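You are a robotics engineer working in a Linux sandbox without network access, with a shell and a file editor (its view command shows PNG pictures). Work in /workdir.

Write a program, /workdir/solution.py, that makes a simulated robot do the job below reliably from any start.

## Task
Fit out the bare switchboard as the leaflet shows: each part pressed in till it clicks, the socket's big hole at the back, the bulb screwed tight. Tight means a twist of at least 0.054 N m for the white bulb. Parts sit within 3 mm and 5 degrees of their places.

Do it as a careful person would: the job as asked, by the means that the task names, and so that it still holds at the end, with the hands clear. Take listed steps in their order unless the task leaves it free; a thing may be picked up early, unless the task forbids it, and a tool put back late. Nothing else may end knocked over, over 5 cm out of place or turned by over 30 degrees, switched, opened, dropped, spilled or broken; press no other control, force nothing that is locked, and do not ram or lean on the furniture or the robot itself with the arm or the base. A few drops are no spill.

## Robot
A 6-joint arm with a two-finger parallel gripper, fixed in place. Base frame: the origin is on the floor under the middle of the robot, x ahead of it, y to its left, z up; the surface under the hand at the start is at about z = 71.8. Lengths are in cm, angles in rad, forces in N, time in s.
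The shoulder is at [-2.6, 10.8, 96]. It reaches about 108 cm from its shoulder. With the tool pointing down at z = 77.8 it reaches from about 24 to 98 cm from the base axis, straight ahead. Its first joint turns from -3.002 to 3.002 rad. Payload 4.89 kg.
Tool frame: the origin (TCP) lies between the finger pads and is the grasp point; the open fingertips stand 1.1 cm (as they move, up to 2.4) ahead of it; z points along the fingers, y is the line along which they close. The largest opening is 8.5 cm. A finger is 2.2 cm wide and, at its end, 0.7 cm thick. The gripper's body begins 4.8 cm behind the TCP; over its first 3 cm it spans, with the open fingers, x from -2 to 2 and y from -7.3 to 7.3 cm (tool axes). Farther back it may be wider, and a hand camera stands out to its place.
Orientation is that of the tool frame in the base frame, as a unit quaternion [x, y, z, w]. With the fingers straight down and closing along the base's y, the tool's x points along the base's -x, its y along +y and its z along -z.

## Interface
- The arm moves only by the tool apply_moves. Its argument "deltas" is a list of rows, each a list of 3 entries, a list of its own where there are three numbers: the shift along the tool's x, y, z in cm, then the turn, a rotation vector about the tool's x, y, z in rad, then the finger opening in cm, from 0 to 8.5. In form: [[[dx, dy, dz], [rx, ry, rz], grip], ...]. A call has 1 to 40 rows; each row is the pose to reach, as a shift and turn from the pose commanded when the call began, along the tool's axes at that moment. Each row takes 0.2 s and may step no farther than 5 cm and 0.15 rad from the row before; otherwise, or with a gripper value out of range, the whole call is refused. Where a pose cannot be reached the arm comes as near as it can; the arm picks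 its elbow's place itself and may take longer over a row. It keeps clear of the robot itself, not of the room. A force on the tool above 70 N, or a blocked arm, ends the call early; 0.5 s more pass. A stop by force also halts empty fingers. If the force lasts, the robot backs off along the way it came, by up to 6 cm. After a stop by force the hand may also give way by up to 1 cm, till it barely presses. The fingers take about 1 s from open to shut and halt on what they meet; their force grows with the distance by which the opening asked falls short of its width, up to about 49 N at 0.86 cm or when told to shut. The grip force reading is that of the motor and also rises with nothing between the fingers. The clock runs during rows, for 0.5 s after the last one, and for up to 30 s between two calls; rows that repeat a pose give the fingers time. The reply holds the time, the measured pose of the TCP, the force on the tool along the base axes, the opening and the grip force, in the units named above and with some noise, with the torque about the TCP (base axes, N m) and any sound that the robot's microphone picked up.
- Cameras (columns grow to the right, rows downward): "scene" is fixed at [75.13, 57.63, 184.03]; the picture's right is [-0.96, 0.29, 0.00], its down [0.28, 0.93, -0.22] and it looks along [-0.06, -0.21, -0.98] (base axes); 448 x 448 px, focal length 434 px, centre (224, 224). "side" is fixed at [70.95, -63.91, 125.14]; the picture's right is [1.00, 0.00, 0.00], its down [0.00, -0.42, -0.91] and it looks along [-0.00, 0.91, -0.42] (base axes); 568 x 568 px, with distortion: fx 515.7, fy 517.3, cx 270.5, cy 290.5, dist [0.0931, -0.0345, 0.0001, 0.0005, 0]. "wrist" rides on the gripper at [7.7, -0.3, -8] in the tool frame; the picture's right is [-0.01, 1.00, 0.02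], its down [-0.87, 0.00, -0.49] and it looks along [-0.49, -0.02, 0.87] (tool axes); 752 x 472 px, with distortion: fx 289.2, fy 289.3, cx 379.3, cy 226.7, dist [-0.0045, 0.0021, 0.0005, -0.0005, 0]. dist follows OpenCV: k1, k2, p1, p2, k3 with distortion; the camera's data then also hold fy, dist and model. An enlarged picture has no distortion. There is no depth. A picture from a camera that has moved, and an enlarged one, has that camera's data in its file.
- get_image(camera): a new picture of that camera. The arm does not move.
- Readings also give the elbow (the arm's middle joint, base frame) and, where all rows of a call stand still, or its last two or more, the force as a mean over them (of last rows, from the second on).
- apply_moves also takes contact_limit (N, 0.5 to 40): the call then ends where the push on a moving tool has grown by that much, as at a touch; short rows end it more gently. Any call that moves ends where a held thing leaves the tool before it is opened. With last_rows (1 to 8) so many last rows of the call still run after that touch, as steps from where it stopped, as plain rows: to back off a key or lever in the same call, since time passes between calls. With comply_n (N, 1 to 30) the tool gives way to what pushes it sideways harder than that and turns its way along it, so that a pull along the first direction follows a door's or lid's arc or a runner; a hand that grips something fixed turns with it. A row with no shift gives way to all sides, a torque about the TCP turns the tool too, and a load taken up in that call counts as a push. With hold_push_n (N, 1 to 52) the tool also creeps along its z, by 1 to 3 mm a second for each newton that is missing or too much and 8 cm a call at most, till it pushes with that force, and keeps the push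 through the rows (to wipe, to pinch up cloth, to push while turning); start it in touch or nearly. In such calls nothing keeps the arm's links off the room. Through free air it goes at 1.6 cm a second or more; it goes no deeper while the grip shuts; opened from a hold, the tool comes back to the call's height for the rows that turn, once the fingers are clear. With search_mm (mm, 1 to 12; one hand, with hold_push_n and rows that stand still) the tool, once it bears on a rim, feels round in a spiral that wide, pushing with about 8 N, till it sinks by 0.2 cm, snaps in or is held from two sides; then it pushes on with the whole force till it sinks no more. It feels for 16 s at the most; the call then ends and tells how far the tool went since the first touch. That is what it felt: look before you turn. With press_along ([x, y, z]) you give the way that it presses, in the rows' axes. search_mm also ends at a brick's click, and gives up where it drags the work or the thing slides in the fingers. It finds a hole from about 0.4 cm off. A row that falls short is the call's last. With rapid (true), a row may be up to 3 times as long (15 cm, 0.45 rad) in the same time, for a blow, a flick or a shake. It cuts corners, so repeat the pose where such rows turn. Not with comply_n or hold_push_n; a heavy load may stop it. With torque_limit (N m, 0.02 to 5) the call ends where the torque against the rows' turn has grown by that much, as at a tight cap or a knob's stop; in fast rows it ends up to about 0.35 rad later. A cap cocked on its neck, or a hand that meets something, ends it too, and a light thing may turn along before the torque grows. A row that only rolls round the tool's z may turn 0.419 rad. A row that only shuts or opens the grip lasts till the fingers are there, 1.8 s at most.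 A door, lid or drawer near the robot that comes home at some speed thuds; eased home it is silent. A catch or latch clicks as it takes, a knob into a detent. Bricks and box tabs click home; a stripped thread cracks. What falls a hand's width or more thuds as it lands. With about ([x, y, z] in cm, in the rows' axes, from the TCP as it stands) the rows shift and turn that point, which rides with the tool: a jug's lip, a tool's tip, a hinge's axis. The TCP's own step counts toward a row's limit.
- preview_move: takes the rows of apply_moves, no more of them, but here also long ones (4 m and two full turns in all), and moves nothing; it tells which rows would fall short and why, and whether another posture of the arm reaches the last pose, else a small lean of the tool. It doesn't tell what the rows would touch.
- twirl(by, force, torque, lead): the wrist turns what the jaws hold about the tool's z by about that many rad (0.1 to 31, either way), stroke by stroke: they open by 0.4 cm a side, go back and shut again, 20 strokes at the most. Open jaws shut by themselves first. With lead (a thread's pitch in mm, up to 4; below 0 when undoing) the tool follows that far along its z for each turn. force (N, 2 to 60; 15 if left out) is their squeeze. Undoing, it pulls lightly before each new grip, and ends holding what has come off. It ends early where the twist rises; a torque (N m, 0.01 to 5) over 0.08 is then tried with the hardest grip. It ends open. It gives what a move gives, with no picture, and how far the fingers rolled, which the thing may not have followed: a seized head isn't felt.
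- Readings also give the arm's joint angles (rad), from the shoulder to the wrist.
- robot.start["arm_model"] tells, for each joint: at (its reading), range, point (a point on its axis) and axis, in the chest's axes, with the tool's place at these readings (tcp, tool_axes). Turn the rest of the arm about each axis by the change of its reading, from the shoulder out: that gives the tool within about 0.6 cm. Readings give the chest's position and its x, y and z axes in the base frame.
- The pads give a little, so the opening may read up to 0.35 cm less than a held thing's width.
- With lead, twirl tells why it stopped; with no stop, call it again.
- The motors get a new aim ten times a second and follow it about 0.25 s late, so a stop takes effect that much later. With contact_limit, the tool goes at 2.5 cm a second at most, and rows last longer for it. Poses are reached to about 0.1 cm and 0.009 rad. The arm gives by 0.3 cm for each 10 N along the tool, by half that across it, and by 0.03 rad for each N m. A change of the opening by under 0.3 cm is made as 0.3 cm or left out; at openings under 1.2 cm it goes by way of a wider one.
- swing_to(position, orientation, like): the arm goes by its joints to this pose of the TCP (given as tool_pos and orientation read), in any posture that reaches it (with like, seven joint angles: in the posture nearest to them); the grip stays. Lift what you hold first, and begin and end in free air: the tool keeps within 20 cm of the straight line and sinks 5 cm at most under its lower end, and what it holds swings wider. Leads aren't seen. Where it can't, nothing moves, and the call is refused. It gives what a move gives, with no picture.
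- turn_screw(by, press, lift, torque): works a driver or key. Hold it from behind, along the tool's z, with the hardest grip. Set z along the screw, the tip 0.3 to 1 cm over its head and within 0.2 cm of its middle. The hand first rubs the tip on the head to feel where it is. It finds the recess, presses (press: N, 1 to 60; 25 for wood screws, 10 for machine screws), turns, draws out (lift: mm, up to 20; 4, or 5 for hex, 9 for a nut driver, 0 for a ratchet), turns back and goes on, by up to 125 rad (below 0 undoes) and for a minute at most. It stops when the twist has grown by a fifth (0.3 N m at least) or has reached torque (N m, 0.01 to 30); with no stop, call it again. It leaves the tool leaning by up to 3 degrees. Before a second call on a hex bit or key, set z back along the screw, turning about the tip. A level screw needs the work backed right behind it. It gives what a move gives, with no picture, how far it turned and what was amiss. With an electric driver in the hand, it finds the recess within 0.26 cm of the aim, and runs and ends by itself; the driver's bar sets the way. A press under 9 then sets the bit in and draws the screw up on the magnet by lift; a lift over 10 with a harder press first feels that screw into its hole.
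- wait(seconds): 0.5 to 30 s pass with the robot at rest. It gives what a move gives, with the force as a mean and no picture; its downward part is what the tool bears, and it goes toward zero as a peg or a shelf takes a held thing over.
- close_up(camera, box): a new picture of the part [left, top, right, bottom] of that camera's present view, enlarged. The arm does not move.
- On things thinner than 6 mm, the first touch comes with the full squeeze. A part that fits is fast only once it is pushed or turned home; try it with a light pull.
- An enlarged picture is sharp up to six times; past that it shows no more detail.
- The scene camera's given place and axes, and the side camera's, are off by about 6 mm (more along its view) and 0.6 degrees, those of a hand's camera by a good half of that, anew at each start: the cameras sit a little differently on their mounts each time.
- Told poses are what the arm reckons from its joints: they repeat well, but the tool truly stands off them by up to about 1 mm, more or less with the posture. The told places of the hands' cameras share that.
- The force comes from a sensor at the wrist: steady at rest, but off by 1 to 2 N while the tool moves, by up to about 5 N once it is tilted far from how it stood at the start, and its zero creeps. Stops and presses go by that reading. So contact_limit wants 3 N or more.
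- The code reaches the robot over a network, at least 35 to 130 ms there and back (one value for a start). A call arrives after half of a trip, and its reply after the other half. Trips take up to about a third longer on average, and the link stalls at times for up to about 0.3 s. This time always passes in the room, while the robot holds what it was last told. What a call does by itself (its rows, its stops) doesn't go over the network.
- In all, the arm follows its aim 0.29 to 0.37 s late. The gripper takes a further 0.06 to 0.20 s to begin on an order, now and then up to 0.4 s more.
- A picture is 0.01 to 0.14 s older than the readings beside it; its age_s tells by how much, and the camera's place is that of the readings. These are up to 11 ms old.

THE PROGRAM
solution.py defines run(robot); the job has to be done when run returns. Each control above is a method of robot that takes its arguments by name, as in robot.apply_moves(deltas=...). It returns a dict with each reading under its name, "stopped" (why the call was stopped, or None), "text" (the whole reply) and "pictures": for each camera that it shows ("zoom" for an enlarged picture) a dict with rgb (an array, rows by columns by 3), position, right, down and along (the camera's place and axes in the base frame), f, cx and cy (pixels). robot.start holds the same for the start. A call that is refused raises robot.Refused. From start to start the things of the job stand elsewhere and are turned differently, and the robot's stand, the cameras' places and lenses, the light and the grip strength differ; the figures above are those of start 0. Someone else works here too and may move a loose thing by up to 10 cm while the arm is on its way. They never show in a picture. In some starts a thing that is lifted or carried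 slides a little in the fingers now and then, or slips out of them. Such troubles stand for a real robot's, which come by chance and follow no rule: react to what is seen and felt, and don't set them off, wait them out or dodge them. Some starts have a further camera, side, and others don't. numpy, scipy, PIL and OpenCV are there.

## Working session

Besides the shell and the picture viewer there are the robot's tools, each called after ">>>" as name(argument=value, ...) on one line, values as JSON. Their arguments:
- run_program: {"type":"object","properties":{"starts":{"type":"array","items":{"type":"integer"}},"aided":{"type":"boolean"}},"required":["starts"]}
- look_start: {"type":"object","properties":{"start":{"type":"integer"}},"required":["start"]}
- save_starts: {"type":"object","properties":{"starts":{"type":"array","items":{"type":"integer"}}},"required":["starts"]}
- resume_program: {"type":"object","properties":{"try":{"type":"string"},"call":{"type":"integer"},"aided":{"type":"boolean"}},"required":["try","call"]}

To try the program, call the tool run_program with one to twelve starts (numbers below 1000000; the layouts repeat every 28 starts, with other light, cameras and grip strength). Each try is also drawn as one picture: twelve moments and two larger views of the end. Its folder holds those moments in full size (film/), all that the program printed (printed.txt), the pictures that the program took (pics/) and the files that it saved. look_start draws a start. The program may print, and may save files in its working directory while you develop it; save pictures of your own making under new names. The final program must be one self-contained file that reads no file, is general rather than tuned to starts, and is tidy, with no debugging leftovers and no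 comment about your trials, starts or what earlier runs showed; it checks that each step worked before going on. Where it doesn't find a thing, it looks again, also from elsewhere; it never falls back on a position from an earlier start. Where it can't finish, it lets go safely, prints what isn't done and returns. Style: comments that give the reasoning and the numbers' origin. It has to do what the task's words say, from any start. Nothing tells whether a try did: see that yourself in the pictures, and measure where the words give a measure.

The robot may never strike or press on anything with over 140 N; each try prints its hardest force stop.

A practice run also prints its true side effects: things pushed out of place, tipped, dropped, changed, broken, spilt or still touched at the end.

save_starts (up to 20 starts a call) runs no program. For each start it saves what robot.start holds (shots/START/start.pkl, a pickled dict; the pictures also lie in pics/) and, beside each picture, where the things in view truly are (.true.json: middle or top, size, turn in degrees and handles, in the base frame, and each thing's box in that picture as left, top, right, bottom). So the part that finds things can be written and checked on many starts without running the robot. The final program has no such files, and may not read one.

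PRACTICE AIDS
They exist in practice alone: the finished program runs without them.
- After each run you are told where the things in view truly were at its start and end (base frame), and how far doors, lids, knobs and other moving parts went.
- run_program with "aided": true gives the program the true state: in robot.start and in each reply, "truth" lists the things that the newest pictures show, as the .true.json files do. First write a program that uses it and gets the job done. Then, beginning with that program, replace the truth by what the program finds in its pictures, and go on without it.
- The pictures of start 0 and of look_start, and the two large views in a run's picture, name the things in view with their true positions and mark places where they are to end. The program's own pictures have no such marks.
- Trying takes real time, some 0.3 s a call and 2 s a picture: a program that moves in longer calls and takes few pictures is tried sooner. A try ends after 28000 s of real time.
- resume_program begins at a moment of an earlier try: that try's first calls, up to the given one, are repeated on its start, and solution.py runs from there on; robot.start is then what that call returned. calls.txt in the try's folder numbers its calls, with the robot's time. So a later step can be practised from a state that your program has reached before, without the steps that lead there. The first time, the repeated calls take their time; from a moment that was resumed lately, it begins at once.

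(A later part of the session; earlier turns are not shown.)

```bash
cd /workdir && cat src/70_job.py
```

```text
# ------------------------------------------------------------------ the job


class Job(Bench):
    """The handling of the parts."""

    # Push fits take 5 to 45 N. The push is raised only till the click, and each step relieves the sideways load.
    PUSHES = (20, 28, 32, 36, 40, 45, 52)
    TWIST = 0.075  # N m: well over the 0.054 asked for, and under the 0.08 from which twirl grips its hardest
    HEAVY = 2.7  # N: no part weighs over 1.5, while raising the tray's edge takes 4
    THREAD = 0.4  # how far over its seat the bulb meets the thread
    SEAT_LEAN, REST_LEAN = 3.5, 1.0  # cost for each rad that the tool leans when it fits a part, or sets it down

    def __init__(self, robot):
        super().__init__(robot)
        self.last_seen = None  # where the part that is to be fitted next was last
        self.fast = False  # whether that part was heard to click in or, if it is the bulb, felt to be tight
        self.doubts = set()  # the STEPS whose parts look seated without that proof
        self.slid = np.zeros(3)  # how far the robot itself has moved the board

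    # ---- where parts go

    def seats(self, part):
        """The Targets at which the part looks the same in its seat. Pushed 6 mm in, it stays there by itself."""
        turns = part.kind["folds"] or 24
        home = self.board @ pose(place=np.multiply(STEPS[len(self.fitted)][1], self.scale))
        slack = 0 if part.name == "bulb" else part.kind["depth"] * self.scale - 0.6
        return [Target(home @ pose(turn(Z * 2 * np.pi * i / turns)), 0, slack) for i in range(turns)]

    def nearest_seat(self, part):
        seat = min((target.pose for target in self.seats(part)), key=lambda T: norm(T[:3, 0] - part.pose[:3, 0]))
        if part.kind["folds"] == 0:
            return pose(turn_onto(part.pose[:3, 2], Z) @ part.pose[:3, :3], seat[:3, 3])
        return seat

    def free_spots(self, part, ground):
        """(place, cost) of the freest spots on the tray. A hand that leans far has more room beside an edge,
        so two of those follow at a higher cost, unless the part can roll."""
        spots = apply(self.tray, grid(np.arange(-14, 14.1, 1), np.arange(-9.8, 10, 0.7), [TRAY_TOP]) * self.scale)
        gaps = ground.gaps(spots[:, None, None] + [circle(radius, 0) for radius in np.arange(0, 6.1, 0.5)],
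                           ground.exact)
        free, flat = (np.cumprod(good.all(2), 1).sum(1) * 0.5 - 0.5 for good in (gaps > -0.1, abs(gaps) < 0.1))
        too_far = np.maximum(0, norm((spots - self.arm.base)[:, :2], axis=1) - 72)  # for the hand to lean every way
        worth = free + 0.7 * np.minimum(flat, 4) - 0.1 * too_far
        at_edge = worth + 8 * gaps[:, 8].clip(0).mean(1)
        chosen = []
        for order, count, extra in ((worth, 5, 0), (at_edge, 2 * bool(part.kind["folds"]), 0.3)):
            group = []
            for i in np.argsort(-order):
                if (flat[i] >= 2 and free[i] > 0.8 * part.shape.radius
                        and all(norm(spots[i] - spot) > 4.5 for spot, _ in group)):
                    group.append((spots[i], extra + 0.2 * (worth.max() - worth[i])))
            chosen += group[:count]
        return chosen

    def rests(self, part, ground, ups, slack=0.15):
        """Targets on the tray with one of these axes up. A lying part had best have its foot away from the robot."""
        targets = []
        for (spot, cost), up, yaw in itertools.product(self.free_spots(part, ground), ups,
                                                       np.radians(range(0, 360, 15))):
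            R = self.tray[:3, :3] @ turn(Z * yaw) @ turn_onto(up, Z)
            T = pose(R, spot - np.r_[(R @ part.shape.middle)[:2], (part.shape.corners @ R[2]).min()])
            corners = apply(T, part.shape.corners)
            feet = corners[corners[:, 2] < spot[2] + 0.05]
            if ground.gaps(feet[:, None] + circle(0.4, 0, n=4), ground.exact).max() < 0.2:
                targets.append(Target(T, 0.8 + cost + (0 if up is Z else 5 + 2 * R[:, 2] @ -self.inward(spot)), slack))
        return targets

    # ---- gripping and letting go

    def holding(self):
        return self.arm.width > 0.6 and self.arm.state["grasp_force"] > 4

    def require_hold(self):
        if not self.holding():
            raise Trouble(f"the {self.held.name} has slipped out of the fingers")

    def last_look(self, part, view, rise=0.02):
        """The part as the hand sees it from just above; someone may have moved it while the arm was on its way."""
        others = obstacles(other for other in self.loose if other is not part) + [(self.assembly, self.board)]
        seen = part.refit([view], (0.3, 0.15, 0.1), others, slack=(0.01, 0.01, 0.03, 0.15, 0.15, rise))
        note("    last look", seen.score, seen.middle - part.middle)
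        if seen.score < 0.35:
            raise Trouble(f"the {part.name} is no longer where it was")
        return seen

    def take_hold(self, part, plan):
        arm, grasp, part.pose = self.arm, plan.grasp, plan.frame
        arm.opening = WIDE_OPEN
        self.travel(shifted(part.pose @ grasp.pose, 4 * Z))
        seen = self.last_look(part, self.zoom(part.middle, 4.5))
        T = seen.pose @ grasp.pose
        arm.opening = plan.opening
        arm.follow([shifted(T, 4 * Z)] * 3)
        if arm.move(T, 0.5, contact_limit=5) and arm.pose[2, 3] - T[2, 3] > 0.2:
            self.felt += [apply(arm.pose, (0, side * (plan.opening / 2 + PAD_THICKNESS), tip_reach(plan.opening)))
                          for side in (1, -1)]
            raise Trouble(f"the hand met something over the {part.name}")
        # Parts are carried with a light grip of about 16 N: one that slips then merely drops, whereas the hardest
        # grip shoots it out like a pip. The round glass sinks deeper into the pads, and gets about 25 N.
        for squeeze in (0.55,) if part.name == "bulb" else (0.25, 0.55):
            arm.jaws(grasp.width - squeeze)
            if arm.state["grasp_force"] > 11:
                break
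        note("    grip", grasp.width, arm.width, arm.state["grasp_force"], arm.force)
        if not self.holding() or abs(arm.width - grasp.width) > 0.45:
            arm.jaws(plan.opening)
            raise Trouble(f"the fingers did not close on the {part.name} as they should")
        self.held = seen.at(shifted(inverse(grasp.pose), (inverse(arm.pose) @ T)[:3, 3] * [1, 0, 1]))
        self.fast, self.felt = False, []
        self.loose.remove(part)
        self.picked.append(part.middle)

    def tighten(self):
        """Grip hardest, so that the part doesn't slide under a push. Only the bulb is spared that."""
        self.arm.jaws(self.arm.opening if self.held.name == "bulb" else 0)

    def pick(self, part, plan):
        self.take_hold(part, plan)
        arm, start = self.arm, self.arm.aim
        arm.rise(1.6, 0.5)
        if self.laden(start):
            arm.move(start, 0.3)
            return self.pry()
        arm.rise(2.4, 1.0)
        self.require_hold()

    def laden(self, tared):
        """Whether more than a part hangs on the hand. The sensor errs along the way that the tool's z has swung
        since the pose at which it was tared, so only the force across that way counts."""
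        swing = self.arm.aim[:3, 2] - tared[:3, 2]
        up = Z if norm(swing) < 0.1 else unit(Z - unit(swing) * unit(swing)[2])
        if self.arm.force @ up < 1 - self.HEAVY:
            self.arm.stay(3)  # in motion, the reading is off by 1 to 2 N
        note("    weight", self.arm.force @ up)
        return self.arm.force @ up < -self.HEAVY

    def pry(self):
        """Lever a part out that is wedged in the tray. Tipped over its edge toward the tray's middle,
        it presses the tray on the table instead of lifting it."""
        arm, start, ground = self.arm, self.arm.aim, self.ground()
        part = self.held.at(start @ self.held.pose)
        inward = unit((self.tray[:3, 3] - part.middle) * [1, 1, 0])
        if abs(start[:3, 1] @ inward) < 0.6:  # about the closing axis, it might merely turn between the pads
            plan = Planner(arm, ground, closing=inward).plan(part, self.seats(part), self.SEAT_LEAN)
            if plan:
                return self.pick(self.let_go(), plan)
        ways = [unit(side * axis * [1, 1, 0]) for axis in part.pose[:3, :3].T for side in (1, -1) if abs(axis[2]) < 0.7]
        way = max(ways, key=lambda way: way @ inward)
        corners, hand = apply(part.pose, part.shape.corners), np.vstack(hand_points(round(arm.width, 1)))
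        gaps = ground.gaps(corners, ground.exact)
        pivot = max(corners[gaps < max(0, gaps.min()) + 0.35], key=lambda corner: corner @ way)
        # A pin 1 cm long is out after about 0.9 rad. Aiming 4 mm low, the arm bears down with about 8 N meanwhile.
        arc = [shifted(turned(start, np.cross(Z, way) * angle, pivot), -Z * min(0.4, 2 * angle))
               for angle in np.linspace(0, 1, 44)]
        clear = itertools.takewhile(
            lambda T: arm.passes(T) and ground.gaps(apply(T, hand), ground.tight).min() > -0.5, arc)
        self.tighten()
        arm.follow(list(clear), contact_limit=25)
        note("    pried", lean(arm.pose), arm.force, arm.width, arm.state["stopped"])
        self.require_hold()
        tipped = arm.aim
        arm.rise(1.5, 0.5)
        if self.laden(start):
            arm.move(tipped, 0.3)
            arm.move(start, 0.2, contact_limit=20)  # let go under strain, it would spring away
            self.let_go()
            raise Trouble(f"the {part.name} is stuck")
        arm.rise(5, 1.0)
        self.locate_tray()
        self.require_hold()

    def measure_held(self):
        """See how the part sits in the fingers. It can slide along the pads and turn about the closing axis."""
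        self.require_hold()
        held = self.held
        view = self.eyes.zoom(apply(self.arm.pose, held.middle), held.shape.radius + 0.8)
        tool = self.eyes.tool(view)

        def fit(guess, slack):
            T = fit_pose(held.shape, tool @ guess, [view], (0.4, 0.25, 0.15, 0.08, 0.05),
                         slack=slack, axes=tool[:3, :3])
            part = held.at(inverse(tool) @ T)
            # Of fits that the edges bear out equally, the one that asks for the least sliding is the likeliest.
            part.score = (edge_share(held.shape, T, [view], 0.05, least=1.5 * held.shape.radius)
                          - 0.1 * norm(part.middle - held.middle)
                          - 0.3 * norm(turn_vector(part.pose @ inverse(held.pose))))
            return part

        # One view hardly tells pitch and distance, so these are kept as they were unless the part has plainly slid.
        best = fit(held.pose, (0.01, 0.01, 0.02, 0.08, 0.1, 0.06))
        first = best.score  # DEV
        if best.score < 0.6 or norm((best.middle - held.middle)[::2]) > 0.13:
            down = -unit(tool[2, :3] * [1, 0, 1])
            slid = ranked([fit(shifted(held.pose, far * down), (0.01, 0.01, 0.02, 0.15, 0.1, 0.15))
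                           for far in np.arange(0.2, 2.6, 0.25)]
                          + [fit(shifted(turned(held.pose, Y * pitch, 1.6 * Z), (x, 0, z)),
                                 (0.01, 0.05, 0.02, 0.4, 0.1, 0.4))
                             for x, z, pitch in grid((-0.6, 0, 0.6), (-0.6, 0, 0.6), (-0.3, 0, 0.3))])[0]
            best = slid if slid.score > best.score + (0.1 if best.score < 0.6 else -0.02) else best
        if best.score < 0.5:  # held by its very edge, it can hang askew in any way
            askew = fit(best.pose, (0.2, 0.2, 0.2, 1, 1, 1))
            best = askew if askew.score > best.score + 0.15 else best
        note("    held", first, best.score, best.middle - held.middle, np.degrees(turn_vector(best.pose @ inverse(held.pose))).round(1))
        if best.score > 0.3:
            self.held = best

    def let_go(self):
        """Open just enough, and rise. The part is noted as lying where the hand left it."""
        arm, part = self.arm, self.held.at(self.arm.pose @ self.held.pose)
        arm.ease()
        arm.jaws(arm.width + 0.7)
        self.held, self.last_seen = None, part.middle
        self.loose.append(part)
        arm.rise(2, 0.7)
        arm.rise(3)
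        return part

    def set_down(self):
        """Put the held part on the tray, upright if this grip allows, so that it can be gripped anew."""
        self.measure_held()
        ground, hold = self.ground(), inverse(self.held.pose)
        for ups, slack in (([Z] * (self.held.name != "bulb") + flanks(self.held.name), 0.15), ([-hold[:3, 2]], 2.0)):
            targets = self.rests(self.held, ground, ups, slack)
            _, target = Planner(self.arm, ground).place(hold, self.arm.width, targets, self.REST_LEAN)
            if target:
                break
        else:
            raise Trouble(f"there is no way to set the {self.held.name} down")
        self.travel(shifted(target.pose @ hold, 4 * Z))
        self.measure_held()
        self.arm.move(shifted(target.pose @ inverse(self.held.pose), 0.6 * Z), 0.5, contact_limit=5)
        if not self.arm.state["stopped"]:
            self.arm.move(shifted(self.arm.aim, -1.4 * Z), 0.12, contact_limit=3.5)
        note("    set down", (inverse(target.pose) @ self.arm.pose @ self.held.pose)[:3, 3], np.degrees(tilt(target.pose)), np.degrees(lean(self.arm.pose)))
        self.let_go()

    # ---- fitting

    def push_home(self, height):
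        """Push ever harder till the click. height() tells how far the part still stands over its seat."""
        clicks = self.arm.clicks
        for force in self.PUSHES:
            self.arm.push(force, relieve=True)
            note("    push", force, height(), self.arm.force, self.arm.state["stopped"])
            if self.arm.clicks > clicks or self.held and height() < -0.15:  # home, or sliding in the fingers
                break
        self.arm.ease()

    def insert(self):
        """Bring the held part into its seat, and press it home if the fingers have room to follow it."""
        arm, name, depth = self.arm, self.held.name, self.held.kind["depth"] * self.scale
        self.measure_held()
        ground, hold = self.ground(), inverse(self.held.pose)
        _, target = Planner(arm, ground).place(hold, arm.width, self.seats(self.held), self.SEAT_LEAN)
        if target is None:
            return self.set_down()
        seat = inverse(self.board) @ target.pose
        self.travel(shifted(target.pose @ hold, 4 * Z))

        def aim():
            """Part and board are measured from one posture, so the errors of the arm and the mount cancel."""
            self.measure_held()
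            self.require_board()
            return self.board @ seat @ inverse(self.held.pose)

        def height():
            return arm.pose[2, 3] - home[2, 3]

        for spiral in (3, 4, 6):  # mm
            home = aim()
            if arm.move(shifted(home, (depth + 0.3) * Z), 0.5, contact_limit=5):
                raise Trouble(f"the {name} met something on its way to the seat")
< truncated lines 274-353 >
...te("    pressed", arm.opening, arm.width)
        if opening:  # the push folds the pads inward by 2 mm each; pinching a rocker, they would pull the part out
            arm.jaws(arm.opening + 1)
        arm.rise(1, 0.5)
        arm.rise(3)
        arm.jaws(5)

    def press_popped(self):
        """Press each fitted part in again that was heard to come out of its catch. The topmost one takes any
        under it along, and the one that is being fitted gets pressed anyway."""
        count, covered = len(self.fitted), [GOES_ON.get(part.name) for part in self.fitted] + ["bulb"]
        steps = [i for i, (name, _) in enumerate(STEPS[:count + 1]) if name not in covered]
        for _ in range(3):
            if self.arm.pops:
                place, clicks = self.arm.pops[0], self.arm.clicks
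                step = min(reversed(steps), key=lambda i: round(norm((self.on_board(STEPS[i][1]) - place)[:2]), 1))
                if step < count:
                    part = self.fitted[step].at(self.board @ self.fitted[step].pose)
                    self.press(part, part.pose)
                    self.doubts = self.doubts - {step} if self.arm.clicks > clicks else self.doubts | {step}
                self.arm.pops = [other for other in self.arm.pops if other is not place]

    def screw(self, part):
        """Screw in the bulb that stands in its holder. True once it stays put against the twist asked for."""
        arm, (_, width, middle, _) = self.arm, part.kind["grips"][0]
        opening = width * self.scale + 1.8
        z = (middle[2] - 1.1) * self.scale
        home = self.over_seat(part, self.nearest_seat(part), z, opening, sweep=np.arange(-2, 2.1, 0.5))
        if arm.move(shifted(home, self.THREAD * Z), 0.5, contact_limit=5):
            raise Trouble("the hand met something over the bulb")
        tight = False
        for _ in range(6):
            reply = arm.call("twirl", by=10, force=20, torque=self.TWIST, lead=2.5)
            note("    twirl", reply["stopped"], reply["fingers rolled"], (arm.pose - home)[:3, 3])
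            tight = "torque asked" in (reply["stopped"] or "") and reply["fingers rolled"] < 0.15
            if tight:
                break
        arm.jaws(opening)
        arm.rise(5.5, 1.0)
        return tight

    def seated(self, part):
        """Whether two fresh views show the part in its seat, to within 2 mm and 3 degrees. A part that is fast
        can't be short of its seat, so there the views, which may err by 3 mm in height, get twice the leeway."""
        seat = inverse(self.board) @ self.nearest_seat(part)
        self.arm.opening = WIDE_OPEN
        views = [self.look(part.middle, 7, side) for side in (0.35, -0.35)]
        if not self.check_board(*views):
            self.locate_board()
            views = [self.look(apply(self.board @ seat, part.shape.middle), 7, side) for side in (0.35, -0.35)]
        others = [(self.assembly, self.board)]
        guesses = [part.at(shifted(self.board @ seat, up * Z)) for up in (0, 0.4, 0.8)]
        seen = ranked([guess.refit(views, (0.3, 0.15, 0.1), others, slack=(0.01, 0.01, 0.05, 1, 1, 1))
                       for guess in guesses])[0]
        off = inverse(self.board @ seat) @ seen.pose
        note("    seated", seen.score, off[:3, 3], turn_vector(off))
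        part.pose = seen.pose
        misfit = max(norm(apply(off, part.shape.middle) - part.shape.middle) / 0.22, tilt(off) / 0.05)
        return seen.score > 0.3 and misfit < (2 if self.fast else 1)

    # ---- moving the board

    def slide_board(self, way):
        """Slide the board by the wall between two empty front holes, or else by a part fitted there."""
        arm, planner = self.arm, Planner(self.arm, self.ground())
        if len(self.fitted) < 6:
            width, wall = 3.46 * self.scale, np.multiply((-2.35, -4, -1.1), self.scale)  # left of the regulator's hole
            tools = [self.board @ pose(turn(Z * yaw) @ DOWN @ turn(Y * angle), wall) @ pose(place=-tip_reach(width) * Z)
                     for yaw in (np.pi / 2, -np.pi / 2) for angle in (0, 0.2, -0.2, 0.4, -0.4)]
            handles = [(2 * lean(T), T, width) for T in tools]
        else:
            part = self.fitted[5:7][-1]
            tools = [(self.board @ part.pose @ grasp.pose, grasp)
                     for grasp in grasps(part.name, self.scale) if lean(grasp.pose) < 0.7]
            handles = [(2 * lean(T) + grasp.cost, T, grasp.width)
                       for T, grasp in tools if planner.ground.hand_gap(T, grasp.width + 0.8) > 0.1]
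        cost, T, width = min(((cost + planner.strain(T) + planner.strain(shifted(T, way)), T, width)
                              for cost, T, width in handles),
                             key=lambda item: item[0], default=(np.inf, None, 0))
        if cost == np.inf:
            raise NoWay("the switchboard can't be gripped")
        handle = inverse(self.board) @ T
        arm.opening = width + 0.8
        self.travel(shifted(T, 4 * Z))
        self.require_board()
        if arm.move(self.board @ handle, 0.5, contact_limit=5):
            raise Trouble("the hand met something over the switchboard")
        arm.jaws(0)
        start = arm.pose[:3, 3]
        arm.move(shifted(arm.aim, way), 0.4, contact_limit=25)
        note("    slid", way, arm.pose[:3, 3] - start, arm.force, arm.state["stopped"])
        arm.follow([shifted(arm.aim, (arm.pose - arm.aim)[:3, 3])] * 2)  # let the arm unwind before the fingers open
        moved = (arm.pose[:3, 3] - start) * [1, 1, 0]
        self.board, self.slid = shifted(self.board, moved), self.slid + moved
        arm.jaws(width + 0.8)
        arm.rise(5, 1.0)
        self.locate_board()

    def bring_within_reach(self):
        """The bulb can only be screwed from straight above. If a seat is too far for that, draw the board nearer
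        by the shortest way that brushes nothing."""
        tops = self.on_board([(x, y, 12.5 if name == "bulb" else 8) for name, (x, y, _) in STEPS[len(self.fitted):]])

        def within(way, bend):
            return all(self.arm.reaches(pose(DOWN, top + way), bend) for top in tops)

        if within(0, 0.25):
            return
        ground, ways = self.ground(with_board=False), []
        rim = self.on_board([point for point, _, _ in along_outline(oblong(26.6, 16.6, 0.2 - BOARD_HEIGHT), 0.5)])
        for angle in np.radians(range(-50, 51, 10)):
            direction = turn(Z * angle) @ self.inward(self.board[:3, 3])
            way = next((direction * far for far in np.arange(1, 22, 0.5) if within(direction * far, 0.38)), None)
            if way is not None:
                brushed = sum((ground.gaps(rim + way * share, ground.tight) < 0).sum() for share in (0.33, 0.67, 1))
                ways.append((norm(way) + 0.3 * brushed, way))
        if not ways:
            raise Trouble("the switchboard is out of reach")
        self.slide_board(min(ways, key=lambda item: item[0])[1])

    # ---- the steps

    def make_room(self, part):
        """No grasp is free: set the nearest neighbour aside that can be gripped."""
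        for other in sorted(self.loose, key=lambda other: norm(other.middle - part.middle))[1:4]:
            ground = self.ground(other)
            targets = [target for target in self.rests(other, ground, [Z] + flanks(other.name))
                       if norm(target.pose[:3, 3] - part.middle) > 9]
            plan = Planner(self.arm, ground).plan(other, targets, self.REST_LEAN)
            if plan and norm(other.middle - part.middle) < 9:
                self.pick(other, plan)
                self.clutter.append(other.middle)  # so that it isn't put back there
                self.set_down()
                self.last_seen = part.middle
                return
        raise Trouble(f"there is no way to grip the {part.name}")

    def choose(self, part):
        """(Plan, whether it leads straight to the seat). A part that lies awkwardly is first stood up on the tray."""
        ground = self.ground(part)
        planner = Planner(self.arm, ground)
        # The bulb's cap finds the wide bore at any lean of the tool, and the bulb doesn't stand safely by itself.
        direct = planner.plan(part, self.seats(part), self.REST_LEAN if part.name == "bulb" else self.SEAT_LEAN)
        if direct and (tilt(part.pose) < 0.6 or part.name == "bulb"):
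            return direct, True
        if part.name == "bulb" or tilt(part.pose) < 0.3:
            goals, ups = self.seats(part), flanks(part.name) if part.name == "bulb" else [Z]
        else:
            goals, ups = self.rests(part, ground, [Z]), flanks(part.name)
            detour = planner.plan(part, goals, self.REST_LEAN, direct.cost if direct else 7.5)
            if detour or direct:
                return detour or direct, not detour
        # It can't be brought to any of these goals from where it is: put it first in a place and way from which it can.
        between = [target.pose for target in self.rests(part, ground, ups)]
        onward = Planner(self.arm, ground, margin=0.12).plans(part, between, goals, self.REST_LEAN, 8, within=1.2)
        return planner.plan(part, [Target(plan.frame, plan.cost, 0.15) for plan in onward], self.REST_LEAN, 18), False

    def drive_home(self, part, clicks):
        """Screw or press a part in, unless it has clicked since the count of clicks given. Returns the part."""
        arm = self.arm
        if part.name == "bulb":
            self.fast = self.screw(part)
            return part
        if arm.clicks == clicks and not self.fast and part.name not in SHORT_CATCH:
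            part = self.push_by_grip(part)
        if arm.clicks == clicks:
            self.press(part, self.nearest_seat(part))
        self.fast = (self.fast or arm.clicks > clicks) and not arm.pops
        return part

    def make_fast(self, part, clicks):
        """Finish and check a part that stands in its seat; clicks is their count from before it was put there.
        One that looks seated but gave no proof of being fast is tried a second time."""
        step = len(self.fitted)
        if not (self.fast and self.seated(part)):  # a mishap may have cut short no more than the check
            part = self.drive_home(part, clicks)
            if not self.seated(part):
                raise Trouble(f"the {part.name} is not home yet")
        if self.fast:
            self.doubts.discard(step)
        elif step not in self.doubts:
            self.doubts.add(step)
            raise Trouble(f"the {part.name} may not be fast yet")
        self.loose.remove(part)
        self.fitted.append(part.at(inverse(self.board) @ self.nearest_seat(part)))

    def advance(self, name):
        """Take the next part one move nearer to being fitted. True once it is."""
        clicks = self.arm.clicks
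        if self.held:
            part = self.insert() if self.held.name == name else self.set_down()
        else:
            self.press_popped()
            self.bring_within_reach()
            clicks = self.arm.clicks
            self.arm.opening = WIDE_OPEN
            part = self.find(name, self.last_seen)
            self.last_seen, off = part.middle, inverse(self.nearest_seat(part)) @ part.pose
            if (norm(off[:2, 3]) > 0.4 or off[2, 3] > part.kind["depth"] * self.scale - 0.15
                    or norm(turn_vector(off)) > 0.2):  # it does not stand in its seat yet
                plan, direct = self.choose(part)
                if plan is None and (self.clutter or self.felt):  # both are guesses, and the hand feels its way
                    self.clutter, self.felt = [], []
                    plan, direct = self.choose(part)
                if plan is None:
                    return self.make_room(part)
                note("    plan", direct, plan.cost, np.degrees([lean(part.pose @ plan.grasp.pose), lean(plan.target.pose @ plan.grasp.pose)]), plan.grasp.width, plan.opening)
                self.pick(part, plan)
                part = self.insert() if direct else self.set_down()
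        if part:
            self.make_fast(part, clicks)
        return part is not None

    def recover(self, keep):
        """Get clear after a mishap and take stock. A part still in the fingers is kept there or set down."""
        arm = self.arm
        arm.stay()
        if self.held and not self.holding():
            self.held, self.last_seen = None, arm.pose[:3, 3]
        if abs(arm.force[2]) > 8:
            arm.ease()
        arm.rise(max(0.5, self.table + 16 - arm.pose[2, 3]), 1.5)
        self.locate_board()
        if self.held and not keep:
            self.set_down()

    def fit_next(self):
        name, troubles = self.wanted()[0], 0
        self.last_seen, self.fast = self.tray[:3, 3], False
        note("==", name, self.arm.state["time"], time.process_time())
        mishap = False
        for _ in range(14):
            try:
                if mishap:
                    self.recover(keep=troubles % 3 > 0)
                mishap = False
                if self.advance(name):
                    return
            except Lost:
                raise
            except (Trouble, self.arm.robot.Refused) as trouble:
                print(f"Trying again: {trouble}.")
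                mishap, troubles = True, troubles + 1
        raise Trouble(f"the {name} could not be fitted")

    def put_board_back(self):
        """Slide the board back to where it stood, or as nearly as the arm reaches."""
        for share in (1, 1, 0.85, 0.7, 0.55):
            try:
                if norm(self.slid) > 2.5:
                    with contextlib.suppress(NoWay):
                        self.slide_board(-share * self.slid)
            except Trouble as trouble:
                print(f"Trying again: {trouble}.")
                self.recover(keep=False)

    def leave(self):
        """End with empty fingers, drawn back from the work."""
        if self.held:
            self.recover(keep=False)
        self.put_board_back()
        self.press_popped()
        self.arm.rise(max(0.5, self.table + 25 - self.arm.pose[2, 3]))
        if self.fitted:
            self.go_to_any([self.post(self.bearing(self.arm.pose[:3, 3]))])

    def undone(self):
        return ([f"the {name} is not fitted" for name in self.wanted()]
                + [f"the {STEPS[i][0]} may not be fast" for i in sorted(self.doubts) if i < len(self.fitted)]
                + ["a part has come out of its catch"] * bool(self.arm.pops))


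def run(robot):
    job = Job(robot)
    try:
        job.look_round()
        job.survey()
        while job.wanted():
            job.fit_next()
    except (Trouble, robot.Refused) as trouble:
        print(f"Giving up: {trouble}.")
    try:
        job.leave()
    except (Trouble, robot.Refused) as trouble:
        print(f"Could not tidy up: {trouble}.")
    undone = "; ".join(job.undone())
    print(f"Not done: {undone}." if undone else "Each part has clicked in, and the bulb is tight.")
```

```bash
cd /workdir && sed -n 268,360p src/70_job.py
```

```text
            return arm.pose[2, 3] - home[2, 3]

        for spiral in (3, 4, 6):  # mm
            home = aim()
            if arm.move(shifted(home, (depth + 0.3) * Z), 0.5, contact_limit=5):
                raise Trouble(f"the {name} met something on its way to the seat")
            self.tighten()
            arm.tare()
            arm.move(shifted(home, (arm.aim - arm.pose)[:3, 3] * [0.5, 0.5, 0]), 0.2, contact_limit=5)
            self.require_hold()
            note("    touch", height(), (arm.pose - home)[:2, 3], np.degrees(lean(home)))
            # On the rim it hardly yields to a push; where it only binds in the hole, it sinks on with each newton.
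            # The two must be told apart, since a search from within the hole drags the board along.
            touch = height()
            entered = max(depth - 0.3, touch - 0.12)
            if height() > entered:
                arm.push(9)
                note("    light push", height())
            if entered < height() < touch - 0.03:
                arm.push(15)
                note("    firmer push", height())
            if height() > entered:
                arm.push(10, search_mm=spiral)
                entered = max(depth - 0.3, touch - 0.2)
                note("    search", height(), (arm.pose - home)[:2, 3], arm.state["stopped"])
            self.require_hold()
            if height() < min(entered, depth):
                break
            arm.ease()
            arm.rise(1.5, 0.7)
            arm.stay()
        else:
            raise Trouble(f"the {name} does not enter its seat")
        short = -ground.hand_gap(home, arm.width)
        if name == "bulb":
            if height() > self.THREAD + 0.25:
                arm.push(6)
        elif short < 0.1:
            self.push_home(height)
        else:
            arm.push(12)
        return self.let_go()

    def push_by_grip(self, part):
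        """Grip a part that stands in its seat anew, so high up that the fingers can follow it, and push it home.
        As it clicks in, the wound-up arm shoots after it: a grip cushions that blow, while fingertips do not."""
        planner, seat = Planner(self.arm, self.ground(part), margin=0.12), self.nearest_seat(part)
        plans = [plan for frame in frames(part.at(seat))
                 for plan in planner.plans(part, [frame], [Target(frame, 0, 0)], self.SEAT_LEAN, 8)]
        if not plans:
            return part
        plan = min(plans, key=lambda plan: plan.cost)
        self.take_hold(part, plan._replace(frame=shifted(plan.frame, Z * (part.pose - seat)[2, 3])))
        self.tighten()
        self.push_home(lambda: (self.arm.pose @ self.held.pose - seat)[2, 3])
        return self.let_go()

    def over_seat(self, part, seat, z, opening, axis=None, leans=(0,), sweep=(0,)):
        """Go over a part that stands in its seat. Returns the tool pose with the fingertips at z of the seated part."""
        planner = Planner(self.arm, self.ground(part))
        yaws = np.radians(range(0, 360, 15)) if axis is None else heading(axis) + np.array([-0.5, 0.5]) * np.pi
        tools = [seat @ pose(turn(Z * yaw) @ DOWN @ turn(Y * angle), z * Z) @ pose(place=-tip_reach(opening) * Z)
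                 for yaw in yaws for angle in leans]

        def cost(T):
            blocked = sum(planner.ground.hand_gap(T @ pose(turn(Z * roll)), opening) < -0.2 for roll in sweep)
            return planner.strain(T) + 3 * lean(T) + 10 * blocked

        T = min(tools, key=cost)
        if cost(T) >= 10 * (len(sweep) // 2 + 1):
            raise Trouble(f"the hand can't get at the {part.name} in its seat")
        on_board = inverse(self.board) @ T
        self.arm.opening = opening
        self.travel(shifted(T, 4 * Z))
        self.arm.stay()
        self.last_look(part, self.require_board(), rise=0.3)
        return self.board @ on_board

    def press(self, part, seat):
        """Press a part that stands in its seat home with the fingertips."""
        arm, (axis, opening, z) = self.arm, part.kind["press"]
        home = self.over_seat(part, seat, z * self.scale, opening * self.scale, axis, leans=(0, 0.15, -0.15))
        arm.move(shifted(home, 2 * Z), 0.5, contact_limit=5)
        arm.move(home, 0.25, contact_limit=5)
        self.push_home(lambda: arm.pose[2, 3] - home[2, 3])
        note("    pressed", arm.opening, arm.width)
        if opening:  # the push folds the pads inward by 2 mm each; pinching a rocker, they would pull the part out
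            arm.jaws(arm.opening + 1)
        arm.rise(1, 0.5)
        arm.rise(3)
        arm.jaws(5)

    def press_popped(self):
```

```bash
cd /workdir && cat src/50_bench.py
```

```text
# ------------------------------------------------------------------ the workplace


class Trouble(Exception):
    """A step did not work as planned."""


class NoWay(Trouble):
    """A move was not begun, as it has no room."""


class Lost(Trouble):
    """A thing was sought everywhere, in vain."""


class Bench:
    """What is known of the workplace, how it is found out, and how to get about in it."""

    def __init__(self, robot):
        self.arm = Arm(robot)
        self.eyes = Eyes(robot, self.arm)
        self.table, self.scale = ROUGH_TABLE, 1.0
        self.board = self.tray = self.leaflet = None
        self.loose, self.clutter = [], []  # Parts lying about; places of things that are no parts, such as eggshells
        self.felt = []  # places where a fingertip may have met something unseen
        self.picked = []  # places where parts have lain, so nothing else stands there
        self.fitted = []  # Parts, posed in the board's frame
        self.held = None  # a Part, posed in the tool frame

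    # ---- the map

    def on_board(self, place):
        return apply(self.board, np.multiply(place, self.scale))

    def bearing(self, point):
        return heading(point - self.arm.base)

    def inward(self, point):
        return unit((self.arm.base - point) * [1, 1, 0])

    @property
    def assembly(self):
        return board_shape(self.scale, len(self.fitted))

    def board_solids(self):
        return [apply(self.board, corners) for corners in self.assembly.solids]

    def tray_solids(self):
        return [] if self.tray is None else [apply(self.tray, corners * self.scale) for _, corners in TRAY_SOLIDS]

    def ground(self, without=None, with_board=True):
        solids = self.leaflet + self.tray_solids() + (self.board_solids() if with_board else [])
        solids += [rod(1.6, -1.8, 1.3, n=8) + place for place in self.clutter]
        solids += [rod(0.4, -1, 0, n=8) + place for place in self.felt]
        solids += [apply(part.pose, corners)
                   for part in self.loose if part is not without for corners in part.shape.solids]
        known = [circle(45, 0) + self.arm.base, self.on_board(oblong(34, 22, 0))] + self.tray_solids()
        known += [circle(5, 0) + place for place in self.picked + [part.middle for part in self.loose]]
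        middle = self.board[:3, 3] + 20 * self.inward(self.board[:3, 3])
        return Ground(np.r_[middle[:2], self.table], solids, np.vstack(known))

    # ---- getting about

    def room(self, ground, T, heights):
        """The height to spare under the hand, its load and the arm."""
        points = np.vstack(hand_points(round(float(np.clip(self.arm.width, 0, WIDE_OPEN)), 1)))[::3]
        if self.held:
            points = np.vstack([points, apply(self.held.pose, self.held.shape.corners)])
        return min(ground.gaps(apply(T, points), heights).min(), ground.arm_gap(self.arm.links(T)))

    def route(self, goal):
        """Rows to the goal: straight if that is clear, else up, across and down, as low as will do.
        Where there is no room for a wide berth, the rows are short, so that they cut no corners."""
        arm, ground, start = self.arm, self.ground(), self.arm.aim

        def clear(rows, heights, spare):
            return all(arm.passes(T) and self.room(ground, T, heights) > spare for T in rows)

        brisk = 2.2 if self.held else arm.ROW_SHIFT  # a part that slips out at speed tumbles far
        for heights, step in ((ground.roomy, brisk), (ground.wide, 1.5), (ground.tight, 0.8)):
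            rows = arm.line(start, goal, step)
            if clear([start] + rows, heights, 1.5):
                return rows
            for lift, back in sorted(itertools.product((0, 2, 4, 7, 11, 16, 24), (0, 2, 6, 14, 25)), key=sum):
                level = max(start[2, 3], goal[2, 3]) + lift
                a, b = (shifted(T, Z * (level - T[2, 3]) + back * self.inward(T[:3, 3])) for T in (start, goal))
                up, across, down = arm.line(start, a, 2.2), arm.line(a, b, step), arm.line(b, goal, 2)
                if clear([a] + across, heights, 1.5) and clear(up + down[:-1], ground.tight, 0):
                    return up + across + down
        raise NoWay("no clear way there")

    def travel(self, goal):
        stopped = self.arm.follow(self.route(goal) + [goal] * 2)
        if stopped:
            raise Trouble(f"stopped on the way: {stopped}")
        self.arm.tare()

    def go_to_any(self, poses):
        ground = self.ground()
        for T in poses:
            if self.arm.reaches(T) and self.room(ground, T, ground.roomy) > 2:
                with contextlib.suppress(NoWay):
                    return self.travel(T)
        raise NoWay("no place to look from")

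    def look(self, point, radius, side=0.0, yaw=0.0):
        """Move to where the point is in clear view, and take its picture."""
        distance = max(20, radius / np.tan(self.eyes.field_half))
        self.go_to_any(self.eyes.vantage(point, distance + more, self.bearing(point) + yaw, lean, side)
                       for more in (0, 6, 14) for lean in (0.1, 0.25, 0.4, 0.6))
        return self.zoom(point, radius)

    def zoom(self, point, radius):
        view = self.eyes.zoom(point, radius)
        for corners in self.held.shape.solids if self.held else ():
            view.cover(apply(self.eyes.tool(view) @ self.held.pose, rounded(corners, 0.08)))
        return view

    # ---- finding the large things

    def look_round(self):
        """Find the board and the leaflet from afar, measure board and camera from near, then find the tray."""
        start = self.arm.pose[:3, 3]
        for swing in (0, 0.5, -0.6):  # the arm may hide the board from the scene camera
            if swing:
                self.stand_back(self.bearing(start) + swing)
            scene = self.eyes.scene()
            middle = scene.on_level(scene.centre, self.table + BOARD_HEIGHT)
            share, self.board, self.scale = find_board(scene, middle, 50, SIZES)
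            if share > 0.62:
                break
        front, leaflet = self.locate_leaflet()
        for _ in range(4):
            if self.calibrate():
                break
        else:
            raise Trouble("the switchboard was not found")
        front.pose = front.told @ self.eyes.mount
        self.place_leaflet(front, leaflet, 6)
        self.locate_tray()

    def post(self, bearing, lean=0.0):
        """A tool pose over the counter's front edge, higher than anything on it."""
        R = turn(Z * bearing)
        return pose(R @ DOWN @ turn(-Y * lean), np.r_[(self.arm.base + 52 * R[:, 0])[:2], self.table + 35])

    def stand_back(self, bearing):
        """Look out over the counter from a post. The way there is an arc, since a straight one would fold
        the arm back against its mast."""
        first = self.bearing(self.arm.aim[:3, 3])
        angles = np.linspace(first, bearing, 1 + int(abs(bearing - first) / 0.35), endpoint=False)
        posts = [self.arm.aim] + [self.post(angle) for angle in angles] + [self.post(bearing, 0.55)] * 2
        self.arm.follow([T for a, b in zip(posts, posts[1:]) for T in self.arm.line(a, b)])

    def beside_board(self, swing):
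        """The point on the table that lies so many rad round the robot from the board."""
        return self.arm.base + turn(Z * swing) @ (np.r_[self.board[:2, 3], self.table] - self.arm.base)

    def locate_leaflet(self):
        """The leaflet is the one tall thing near the work. Returns a view of it, and its place."""
        for swing in (-0.4, 0.4, -0.7, -0.15):
            self.stand_back(self.bearing(self.beside_board(swing)))
            view = self.eyes.wide()
            place = self.place_leaflet(view, self.beside_board(swing), 30)
            if place is not None:
                return view, place
        raise Trouble("the leaflet was not found")

    def place_leaflet(self, view, near, radius):
        share, T, scale = find_leaflet(view, np.r_[near[:2], self.table], radius)
        note("leaflet", share, T[:3, 3], heading(T[:, 0]), scale)
        if share < 0.52:
            return None
        self.leaflet = [apply(T, corners * scale) for corners in (LEAFLET_BULK, LEAFLET_FOOT)]
        return T[:3, 3]

    def calibrate(self):
        """Measure the board's pose and size and the camera's mount from five views with the wrist turned
        different ways. False if they disagree, as when the board was moved meanwhile."""
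        self.eyes.mount = np.eye(4)
        views, found = [self.look(self.board[:3, 3], 16)], []
        share, board, scale = find_board(views[0], np.r_[self.board[:2, 3], self.table + BOARD_HEIGHT], 16, SIZES)
        note("board", share, board[:3, 3], scale)
        if share < 0.5:
            return False
        # One view can't tell size from distance, so the table's rough height settles both for now.
        eye = views[0].eye
        farther = (eye[2] - self.table) / (eye[2] - board[2, 3] + BOARD_HEIGHT * scale)
        middle, scale = eye + (board[:3, 3] - eye) * farther, round(scale * farther, 3)
        self.board, self.scale = levelled(pose(board[:3, :3], middle)), scale
        for yaw in (None, 0.3, 1.9, -1.3, -2.6):
            if yaw is not None:
                self.go_to_any(self.eyes.vantage(middle + back * self.inward(middle), distance,
                                                 self.bearing(middle) + yaw)
                               for distance in (19, 24, 30) for back in (0, 3, 6, 9, 13, 18))
                views.append(self.eyes.zoom(middle, 12))
            _, T, _ = find_board(views[-1], middle, 4, [scale])  # half a turn of the wrist doubles the mount's error
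            T = fit_pose(board_shape(scale), T, views[-1:], (0.3, 0.15), slack=(0.02, 0.02, 0.1, 2, 2, 1))
            found.append(Edges(board_shape(scale), T, views[-1], 0.2))

        def unpack(x):
            return shifted(turned(self.board, Z * x[0], middle), x[1:4]), pose(turn(x[4:7]), x[7:10]), 1 + x[10]

        def misfit(x, spread):
            T, mount, growth = unpack(x)
            errors = np.concatenate([e.errors(T, e.view.told @ mount, growth) for e in found]) / spread
            weights = np.concatenate([20 * e.strength * e.length / max(100, e.length.sum()) for e in found])
            # The mount is told to be off by about 0.35 cm and 0.007 rad.
            return np.r_[np.sign(errors) * np.sqrt(weights * np.log1p(errors ** 2)), x[4:7] / 0.007, x[7:10] / 0.35]

        x = np.zeros(11)
        for spread in (0.5, 0.1, 0.02):
            x = least_squares(misfit, x, args=(spread,)).x
        board, mount, growth = unpack(x)
        agreed = [(abs(e.errors(board, e.view.told @ mount, growth)) < 0.1) @ e.length / max(40, e.length.sum())
                  for e in found]
        note("calibration", x, np.array(agreed))
        if min(agreed) < 0.5:
            return False
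        self.board, self.scale = board, round(scale * growth, 4)
        self.eyes.cast = np.median(np.vstack([view.greys() for view in views]), 0)  # the counter round it is grey
        self.table = board[2, 3] - BOARD_HEIGHT * self.scale
        # With the tool always down, the views can't tell the camera's height on it from the board's: a touch can.
        error = self.feel_board()
        note("touch", error)
        if abs(error) > 1.3:
            return False
        self.board, self.table = shifted(board, Z * error), self.table + error
        self.eyes.mount = shifted(mount, -error * self.eyes.bracket[2, :3])
        return edge_share(board_shape(self.scale), self.board, [self.look(middle, 10)], 0.1) > 0.6

    def feel_board(self):
        """How much higher than thought the board's top is, felt with shut fingers between its rows of holes."""
        arm, spot = self.arm, self.on_board((-1, -0.5, 0))
        yaw = self.bearing(spot) + wrap(2 * (heading(self.board[:, 0]) - self.bearing(spot) - np.pi / 2)) / 2
        arm.opening = 0.0
        leans = [turn(Z * yaw) @ DOWN @ turn(-Y * lean) for lean in (0, 0.15, 0.3, 0.5)]
        self.go_to_any(pose(R, spot + height * Z - tip_reach(0) * R[:, 2]) for height in (3, 5) for R in leans)
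        arm.stay(3)
        arm.move(shifted(arm.aim, Z * (spot[2] + 1.2 + tip_reach(0) - arm.aim[2, 3])), 0.5, contact_limit=4)
        arm.move(shifted(arm.aim, -2.8 * Z), 0.15, contact_limit=4)
        tips = apply(arm.pose, oblong(PAD_WIDTH, 1, tip_reach(0)))[:, 2].min()
        arm.move(shifted(arm.pose, 5 * Z + self.inward(spot)), 2)
        arm.jaws(WIDE_OPEN)
        return tips - spot[2]

    def locate_tray(self):
        """Seek the tray on either side of the board, and confirm it in a view of its own."""
        for swing in (0.4, -0.4, 0.7, 0.0):
            tray = pose(place=self.beside_board(swing) + 6 * self.inward(self.beside_board(swing)))
            for shown, radius in ((20, 24), (15, 8)):
                view = self.look(tray[:3, 3], shown)
                view.cover(self.on_board(box(26.6, 16.6, -3.6, 0)))
                share, tray = find_tray(view, np.r_[tray[:2, 3], self.table], radius, self.scale)
                note("tray", share, tray[:3, 3], heading(tray[:, 0]))
            if share > 0.5:
                self.tray = levelled(tray, self.table)
                return
        raise Trouble("the tray with the parts was not found")

    def check_board(self, *views):
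        """Whether the views show the board still about where it was. If so, its pose is brought up to date."""
        share, seen = max((fit_board(views, self.board, self.assembly, reaches + (0.25, 0.15, 0.08), ON_TABLE)
                           for reaches in ((), (0.9, 0.6, 0.4))), key=lambda item: item[0])
        note("    board", share, (seen - self.board)[:3, 3])
        if share > 0.55:
            self.board = levelled(seen, self.board[2, 3])
        return share > 0.55

    def require_board(self):
        view = self.zoom(self.arm.pose[:3, 3], 15)
        if not self.check_board(view):
            raise Trouble("the switchboard is no longer where it was")
        return view

    def locate_board(self):
        """Make sure of the board's place from above; someone may have moved it."""
        for shown, side in ((13, 0), (13, 0.3), (20, -0.3), (13, 0), (13, 0.3)):
            view = self.look(self.board[:3, 3], shown, side)
            if self.check_board(view):
                return
            share, seen, _ = find_board(view, self.board[:3, 3], shown + 3, [self.scale], len(self.fitted))
            note("    board sought", share, seen[:3, 3])
            if share > 0.45:
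                self.board = levelled(seen, self.board[2, 3])
        raise Trouble("the switchboard was not found again")

    # ---- finding the parts

    def wanted(self):
        return [name for name, _ in STEPS[len(self.fitted):]]

    def inspect(self, point, radius, lost=None):
        """Look at a spot from the left and the right, and bring the map of it up to date. Returns the parts seen."""
        views = [self.look(point, radius, side) for side in (0.35, -0.35)]
        support = Ground(np.r_[point[:2], self.table], self.tray_solids() + self.board_solids(), circle(200, 0))
        sockets = np.vstack([apply(self.tray, RACK_HOLES * self.scale), self.on_board([seat for _, seat in STEPS])])
        others = [(self.assembly, self.board), (Shape(TRAY_SOLIDS, (), self.scale, 3), shifted(self.tray, -0.1 * Z))]
        spotter = Spotter(views, support, sockets, others, self.scale)

        def covered(place):
            return norm((place - point)[:2]) < 1.6 * radius - 1 and spotter.shows(place, 2.5)

        kept = [part for part in self.loose if not covered(part.middle)]
        known = kept + [part.at(self.board @ part.pose) for part in self.fitted]
        spotter.others += obstacles(kept)
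        found, strange = spotter.parts(sorted(set(self.wanted())), point, 1.6 * radius,
                                       [part for part in self.loose if covered(part.middle)], known, lost)
        self.loose = found + [part for part in kept if all(other.distance(part.middle) > 0 for other in found)]
        strange += [place for place in self.clutter
                    if not covered(place) and all(part.distance(place) > 1 for part in found)]
        self.clutter = [place for place in strange if place[2] < self.board[2, 3]]  # none lies on the board
        note("    seen", [(p.name, round(float(p.score), 2), round(np.degrees(tilt(p.pose)))) for p in found], len(strange))
        return found

    def search(self, middle, enough, lost=None, spots=14):
        """Inspect spots ever farther round middle, till enough is found. The spots overlap by a part's size."""
        inward = self.inward(middle)
        offsets = grid((0, 1, -1, 2, -2), (0, 1, -1, 2, -2)) @ [19 * np.cross(Z, inward), 12 * inward]
        for offset in sorted(offsets, key=norm)[:spots]:
            spot = np.r_[(middle + offset)[:2], self.table + 2]
            if not enough() and 40 < norm((spot - self.arm.base)[:2]) < 108:
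                with contextlib.suppress(NoWay):
                    self.inspect(spot, 11, lost)

    def survey(self):
        def all_seen():
            seen = [part.name for part in self.loose]
            return all(seen.count(name) >= self.wanted().count(name) for name in self.wanted())
        self.search(self.tray[:3, 3], all_seen, spots=9)

    def find(self, name, last_seen):
        """A part of this name, freshly measured from near. If it is not where it was, seek it round there."""
        def candidates(parts):
            return sorted((part for part in parts if part.name == name), key=lambda part: norm(part.middle - last_seen))

        for sweep in range(4):
            for _ in range(3):
                for part in candidates(self.loose)[:1]:
                    seen = candidates(self.inspect(part.middle, 7 + 1.5 * sweep, name if sweep else None))
                    if seen and norm(seen[0].middle - part.middle) < 6:
                        return seen[0]
                    self.loose, last_seen = [other for other in self.loose if other is not part], part.middle
            if sweep < 3:
                print(f"Looking for the {name}.")
                self.locate_board()
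                if sweep:
                    self.locate_tray()
                    self.loose = []
                self.search((last_seen, self.tray[:3, 3], self.board[:3, 3])[sweep],
                            lambda: candidates(self.loose), name)
        raise Lost(f"the {name} is nowhere to be seen")
```

```bash
cd /workdir && ./lg 028_start241 "== bulb" 110 170
```

```text
56 == bulb holder 108.9 41.51
60 seen [(bulb holder, 0.92, 0), (regulator, 0.87, 0)] 6
60 plan True 0.0 [0. 0.] 2.88 4.08
62 last look 0.98 [-0.02 0.01 -0. ]
65 grip 2.88 2.89 16.3 [-0.12 0.05 2.52]
66 weight -0.49
68 held 0.78 0.78 [-0.01 0.03 -0. ] [0. 0. 0.]
71 held 0.91 0.91 [ 0. -0. -0.] [0. 0.1 0. ]
72 board 0.96 [ 0.02 0.07 -0. ]
75 touch 1.04 [ 0.02 -0.03] 0.09
76 light push 0.95
77 push 20 0.52 [-3.9 -1.68 15.31] None
78 stop: stopped in row 5: the force on the tool passed its limit at 70 N (the readings are from after the stop); the c
78 heard: snap 147.2
78 push 28 0.05 [-4.31 -2.39 25.97] stopped in row 5: the force on the tool passed its limit at 70 N (the readings are from after the stop)
90 board 0.87 [0.02 0.02 0. ]
90 seated 0.93 [-0.01 -0.01 0.15] [0. 0. 0.]
90 == socket 161.6 45.05
94 seen [(socket, 0.83, 13)] 6
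94 plan True 0.23 [12.5 0. ] 4.64 5.84
96 last look 0.97 [-0.02 -0.02 0. ]
99 grip 4.64 4.62 18.1 [-0.04 0.28 1.05]
100 weight -0.72
102 held 0.95 0.95 [-0. 0.03 -0.02] [ 0. 0.1 -0. ]
105 held 0.9 0.9 [-0. 0. -0.01] [-0. 0.1 0. ]
106 board 0.91 [-0.07 -0.03 -0. ]
109 touch 1.23 [-0.08 -0.02] 0.18
110 light push 0.93
111 push 20 0.5 [-2.8 -0.25 15.27] None
112 push 28 0.39 [-4.34 -0.69 25.91] None
113 heard: snap 200.1
113 push 32 -0.06 [-4.87 -0.83 26.91] None
122 board 0.7 [-0.04 -0.02 0. ]
122 seated 0.86 [0. 0.05 0. ] [ 0. 0. -0.]
122 == fuse base 215.0 48.27
126 seen [(fuse carrier, 0.86, 0), (fuse base, 0.9, 0)] 6
126 plan True 0.74 [0. 0.] 2.79 3.99
128 last look 0.98 [ 0. 0.07 -0. ]
131 grip 2.79 2.75 17.4 [-0.38 -0.32 0.28]
132 weight -1.26
134 held 0.86 0.86 [-0.03 0.03 -0.01] [ 0. 0. -0.]
136 held 0.94 0.94 [-0. 0. 0.] [-0. 0. -0.1]
137 board 0.95 [0.04 0.05 0. ]
140 touch 0.83 [ 0.02 -0. ] 0.06
148 last look 0.97 [-0.01 -0.03 -0. ]
151 grip 2.79 2.79 18.1 [ 2.69 0.5 -0.01]
153 heard: snap 262.6
153 push 20 0.04 [-3.21 -0.52 12.34] None
162 board 0.84 [ 0.02 -0.02 0. ]
162 seated 0.84 [0.01 0. 0.05] [-0. -0. 0.]
162 == pilot lamp 272.7 51.71
166 seen [(red switch, 0.91, 0), (white switch, 0.84, 0), (pilot lamp, 0.69, 88)] 6
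168 last look 0.9 [-0.03 0.02 -0. ]
171 grip 4.27 4.25 17.5 [-0.1 0.09 0.57]
172 weight -0.65
174 held 0.78 0.78 [-0. 0.01 0. ] [ 0. -0. -0.1]
176 held 0.62 0.62 [ 0.08 -0.01 0.03] [-0. -0. 0.]
178 set down [ 0. -0.01 0.31] 0.0 0.26
185 seen [(red switch, 0.89, 0), (pilot lamp, 0.68, 89)] 0
185 plan False 4.6 [136.66 48. ] 1.95 3.15
187 last look 0.99 [-0. 0.03 -0. ]
190 grip 1.95 1.97 17.0 [ 0.19 -0.04 0. ]
191 weight -1.25
193 held 0.97 0.97 [0.01 0.03 0. ] [-0. 0. 0.]
195 held 0.98 0.98 [0. 0. 0.] [ 0. 0. -0.]
197 set down [-0.01 -0.03 0.03] 0.0 47.87
204 seen [(regulator, 0.9, 0), (pilot lamp, 0.92, 0)] 0
204 plan True 0.89 [0. 0.] 1.95 3.15
206 last look 0.93 [-0. 0.02 0. ]
209 grip 1.95 1.9 17.4 [0.36 0.1 0.15]
210 weight -0.33
212 held 0.98 0.98 [-0.03 0.03 -0.01] [ 0. -0. -0.]
215 held 0.99 0.99 [-0. 0. -0.] [-0. -0. 0.]
216 board 0.95 [-0.03 0.01 -0. ]
219 touch 1.24 [-0.01 0.03] 0.02
220 light push 0.9
228 last look 0.88 [0.02 0. 0. ]
231 grip 1.95 1.97 16.7 [-0.32 -0.39 0.39]
233 push 20 0.39 [-5.43 -1.22 16.97] None
234 heard: snap 403.5
234 push 28 -0.02 [-5.01 -1.79 24.5 ] None
243 board 0.93 [ 0.02 -0.01 0. ]
243 seated 0.62 [-0.01 0.02 0.05] [-0. -0. 0.]
243 == white switch 414.9 83.05
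247 seen [(regulator, 0.9, 0), (white switch, 0.87, 0)] 0
247 plan True 1.2 [0. 0.] 2.41 3.61
249 last look 0.87 [-0.01 0.05 -0. ]
252 grip 2.41 2.41 16.1 [ 0.3 -0.1 0.13]
253 weight -0.42
255 held 0.9 0.9 [-0.03 0.03 -0.01] [ 0. -0. -0.1]
257 held 0.7 0.7 [-0. 0. 0.] [-0. -0. -0.]
258 board 0.93 [-0.03 0.07 0. ]
261 touch 1.32 [ 0. -0.03] 0.03
262 light push 0.84
271 board 0.82 [ 0.05 -0.02 0. ]
271 last look 0.86 [ 0.01 0.07 -0.15]
274 push 20 0.26 [-2.79 -0.91 16.3 ] None
275 push 28 0.24 [-4.12 -1.78 26.98] None
276 heard: snap 466.0
276 push 32 0.17 [-3.38 -0.17 31.14] None
278 stop: stopped in row 3: the held thing left the tool
278 pressed 3.34 3.37
286 board 0.84 [0. 0.02 0.01]
286 seated 0.84 [-0. 0.05 0.13] [-0. -0. -0.]
286 == white switch 477.8 85.51
290 seen [(white switch, 0.76, 19)] 0
290 plan True 1.33 [19.17 0. ] 2.41 3.61
292 last look 0.87 [0.03 0.01 0. ]
295 grip 2.41 2.45 16.5 [ 0.1 -0.64 0.16]
296 weight -0.81
298 held 0.72 0.72 [0.09 0. 0.03] [ 0. -0. 0.1]
```

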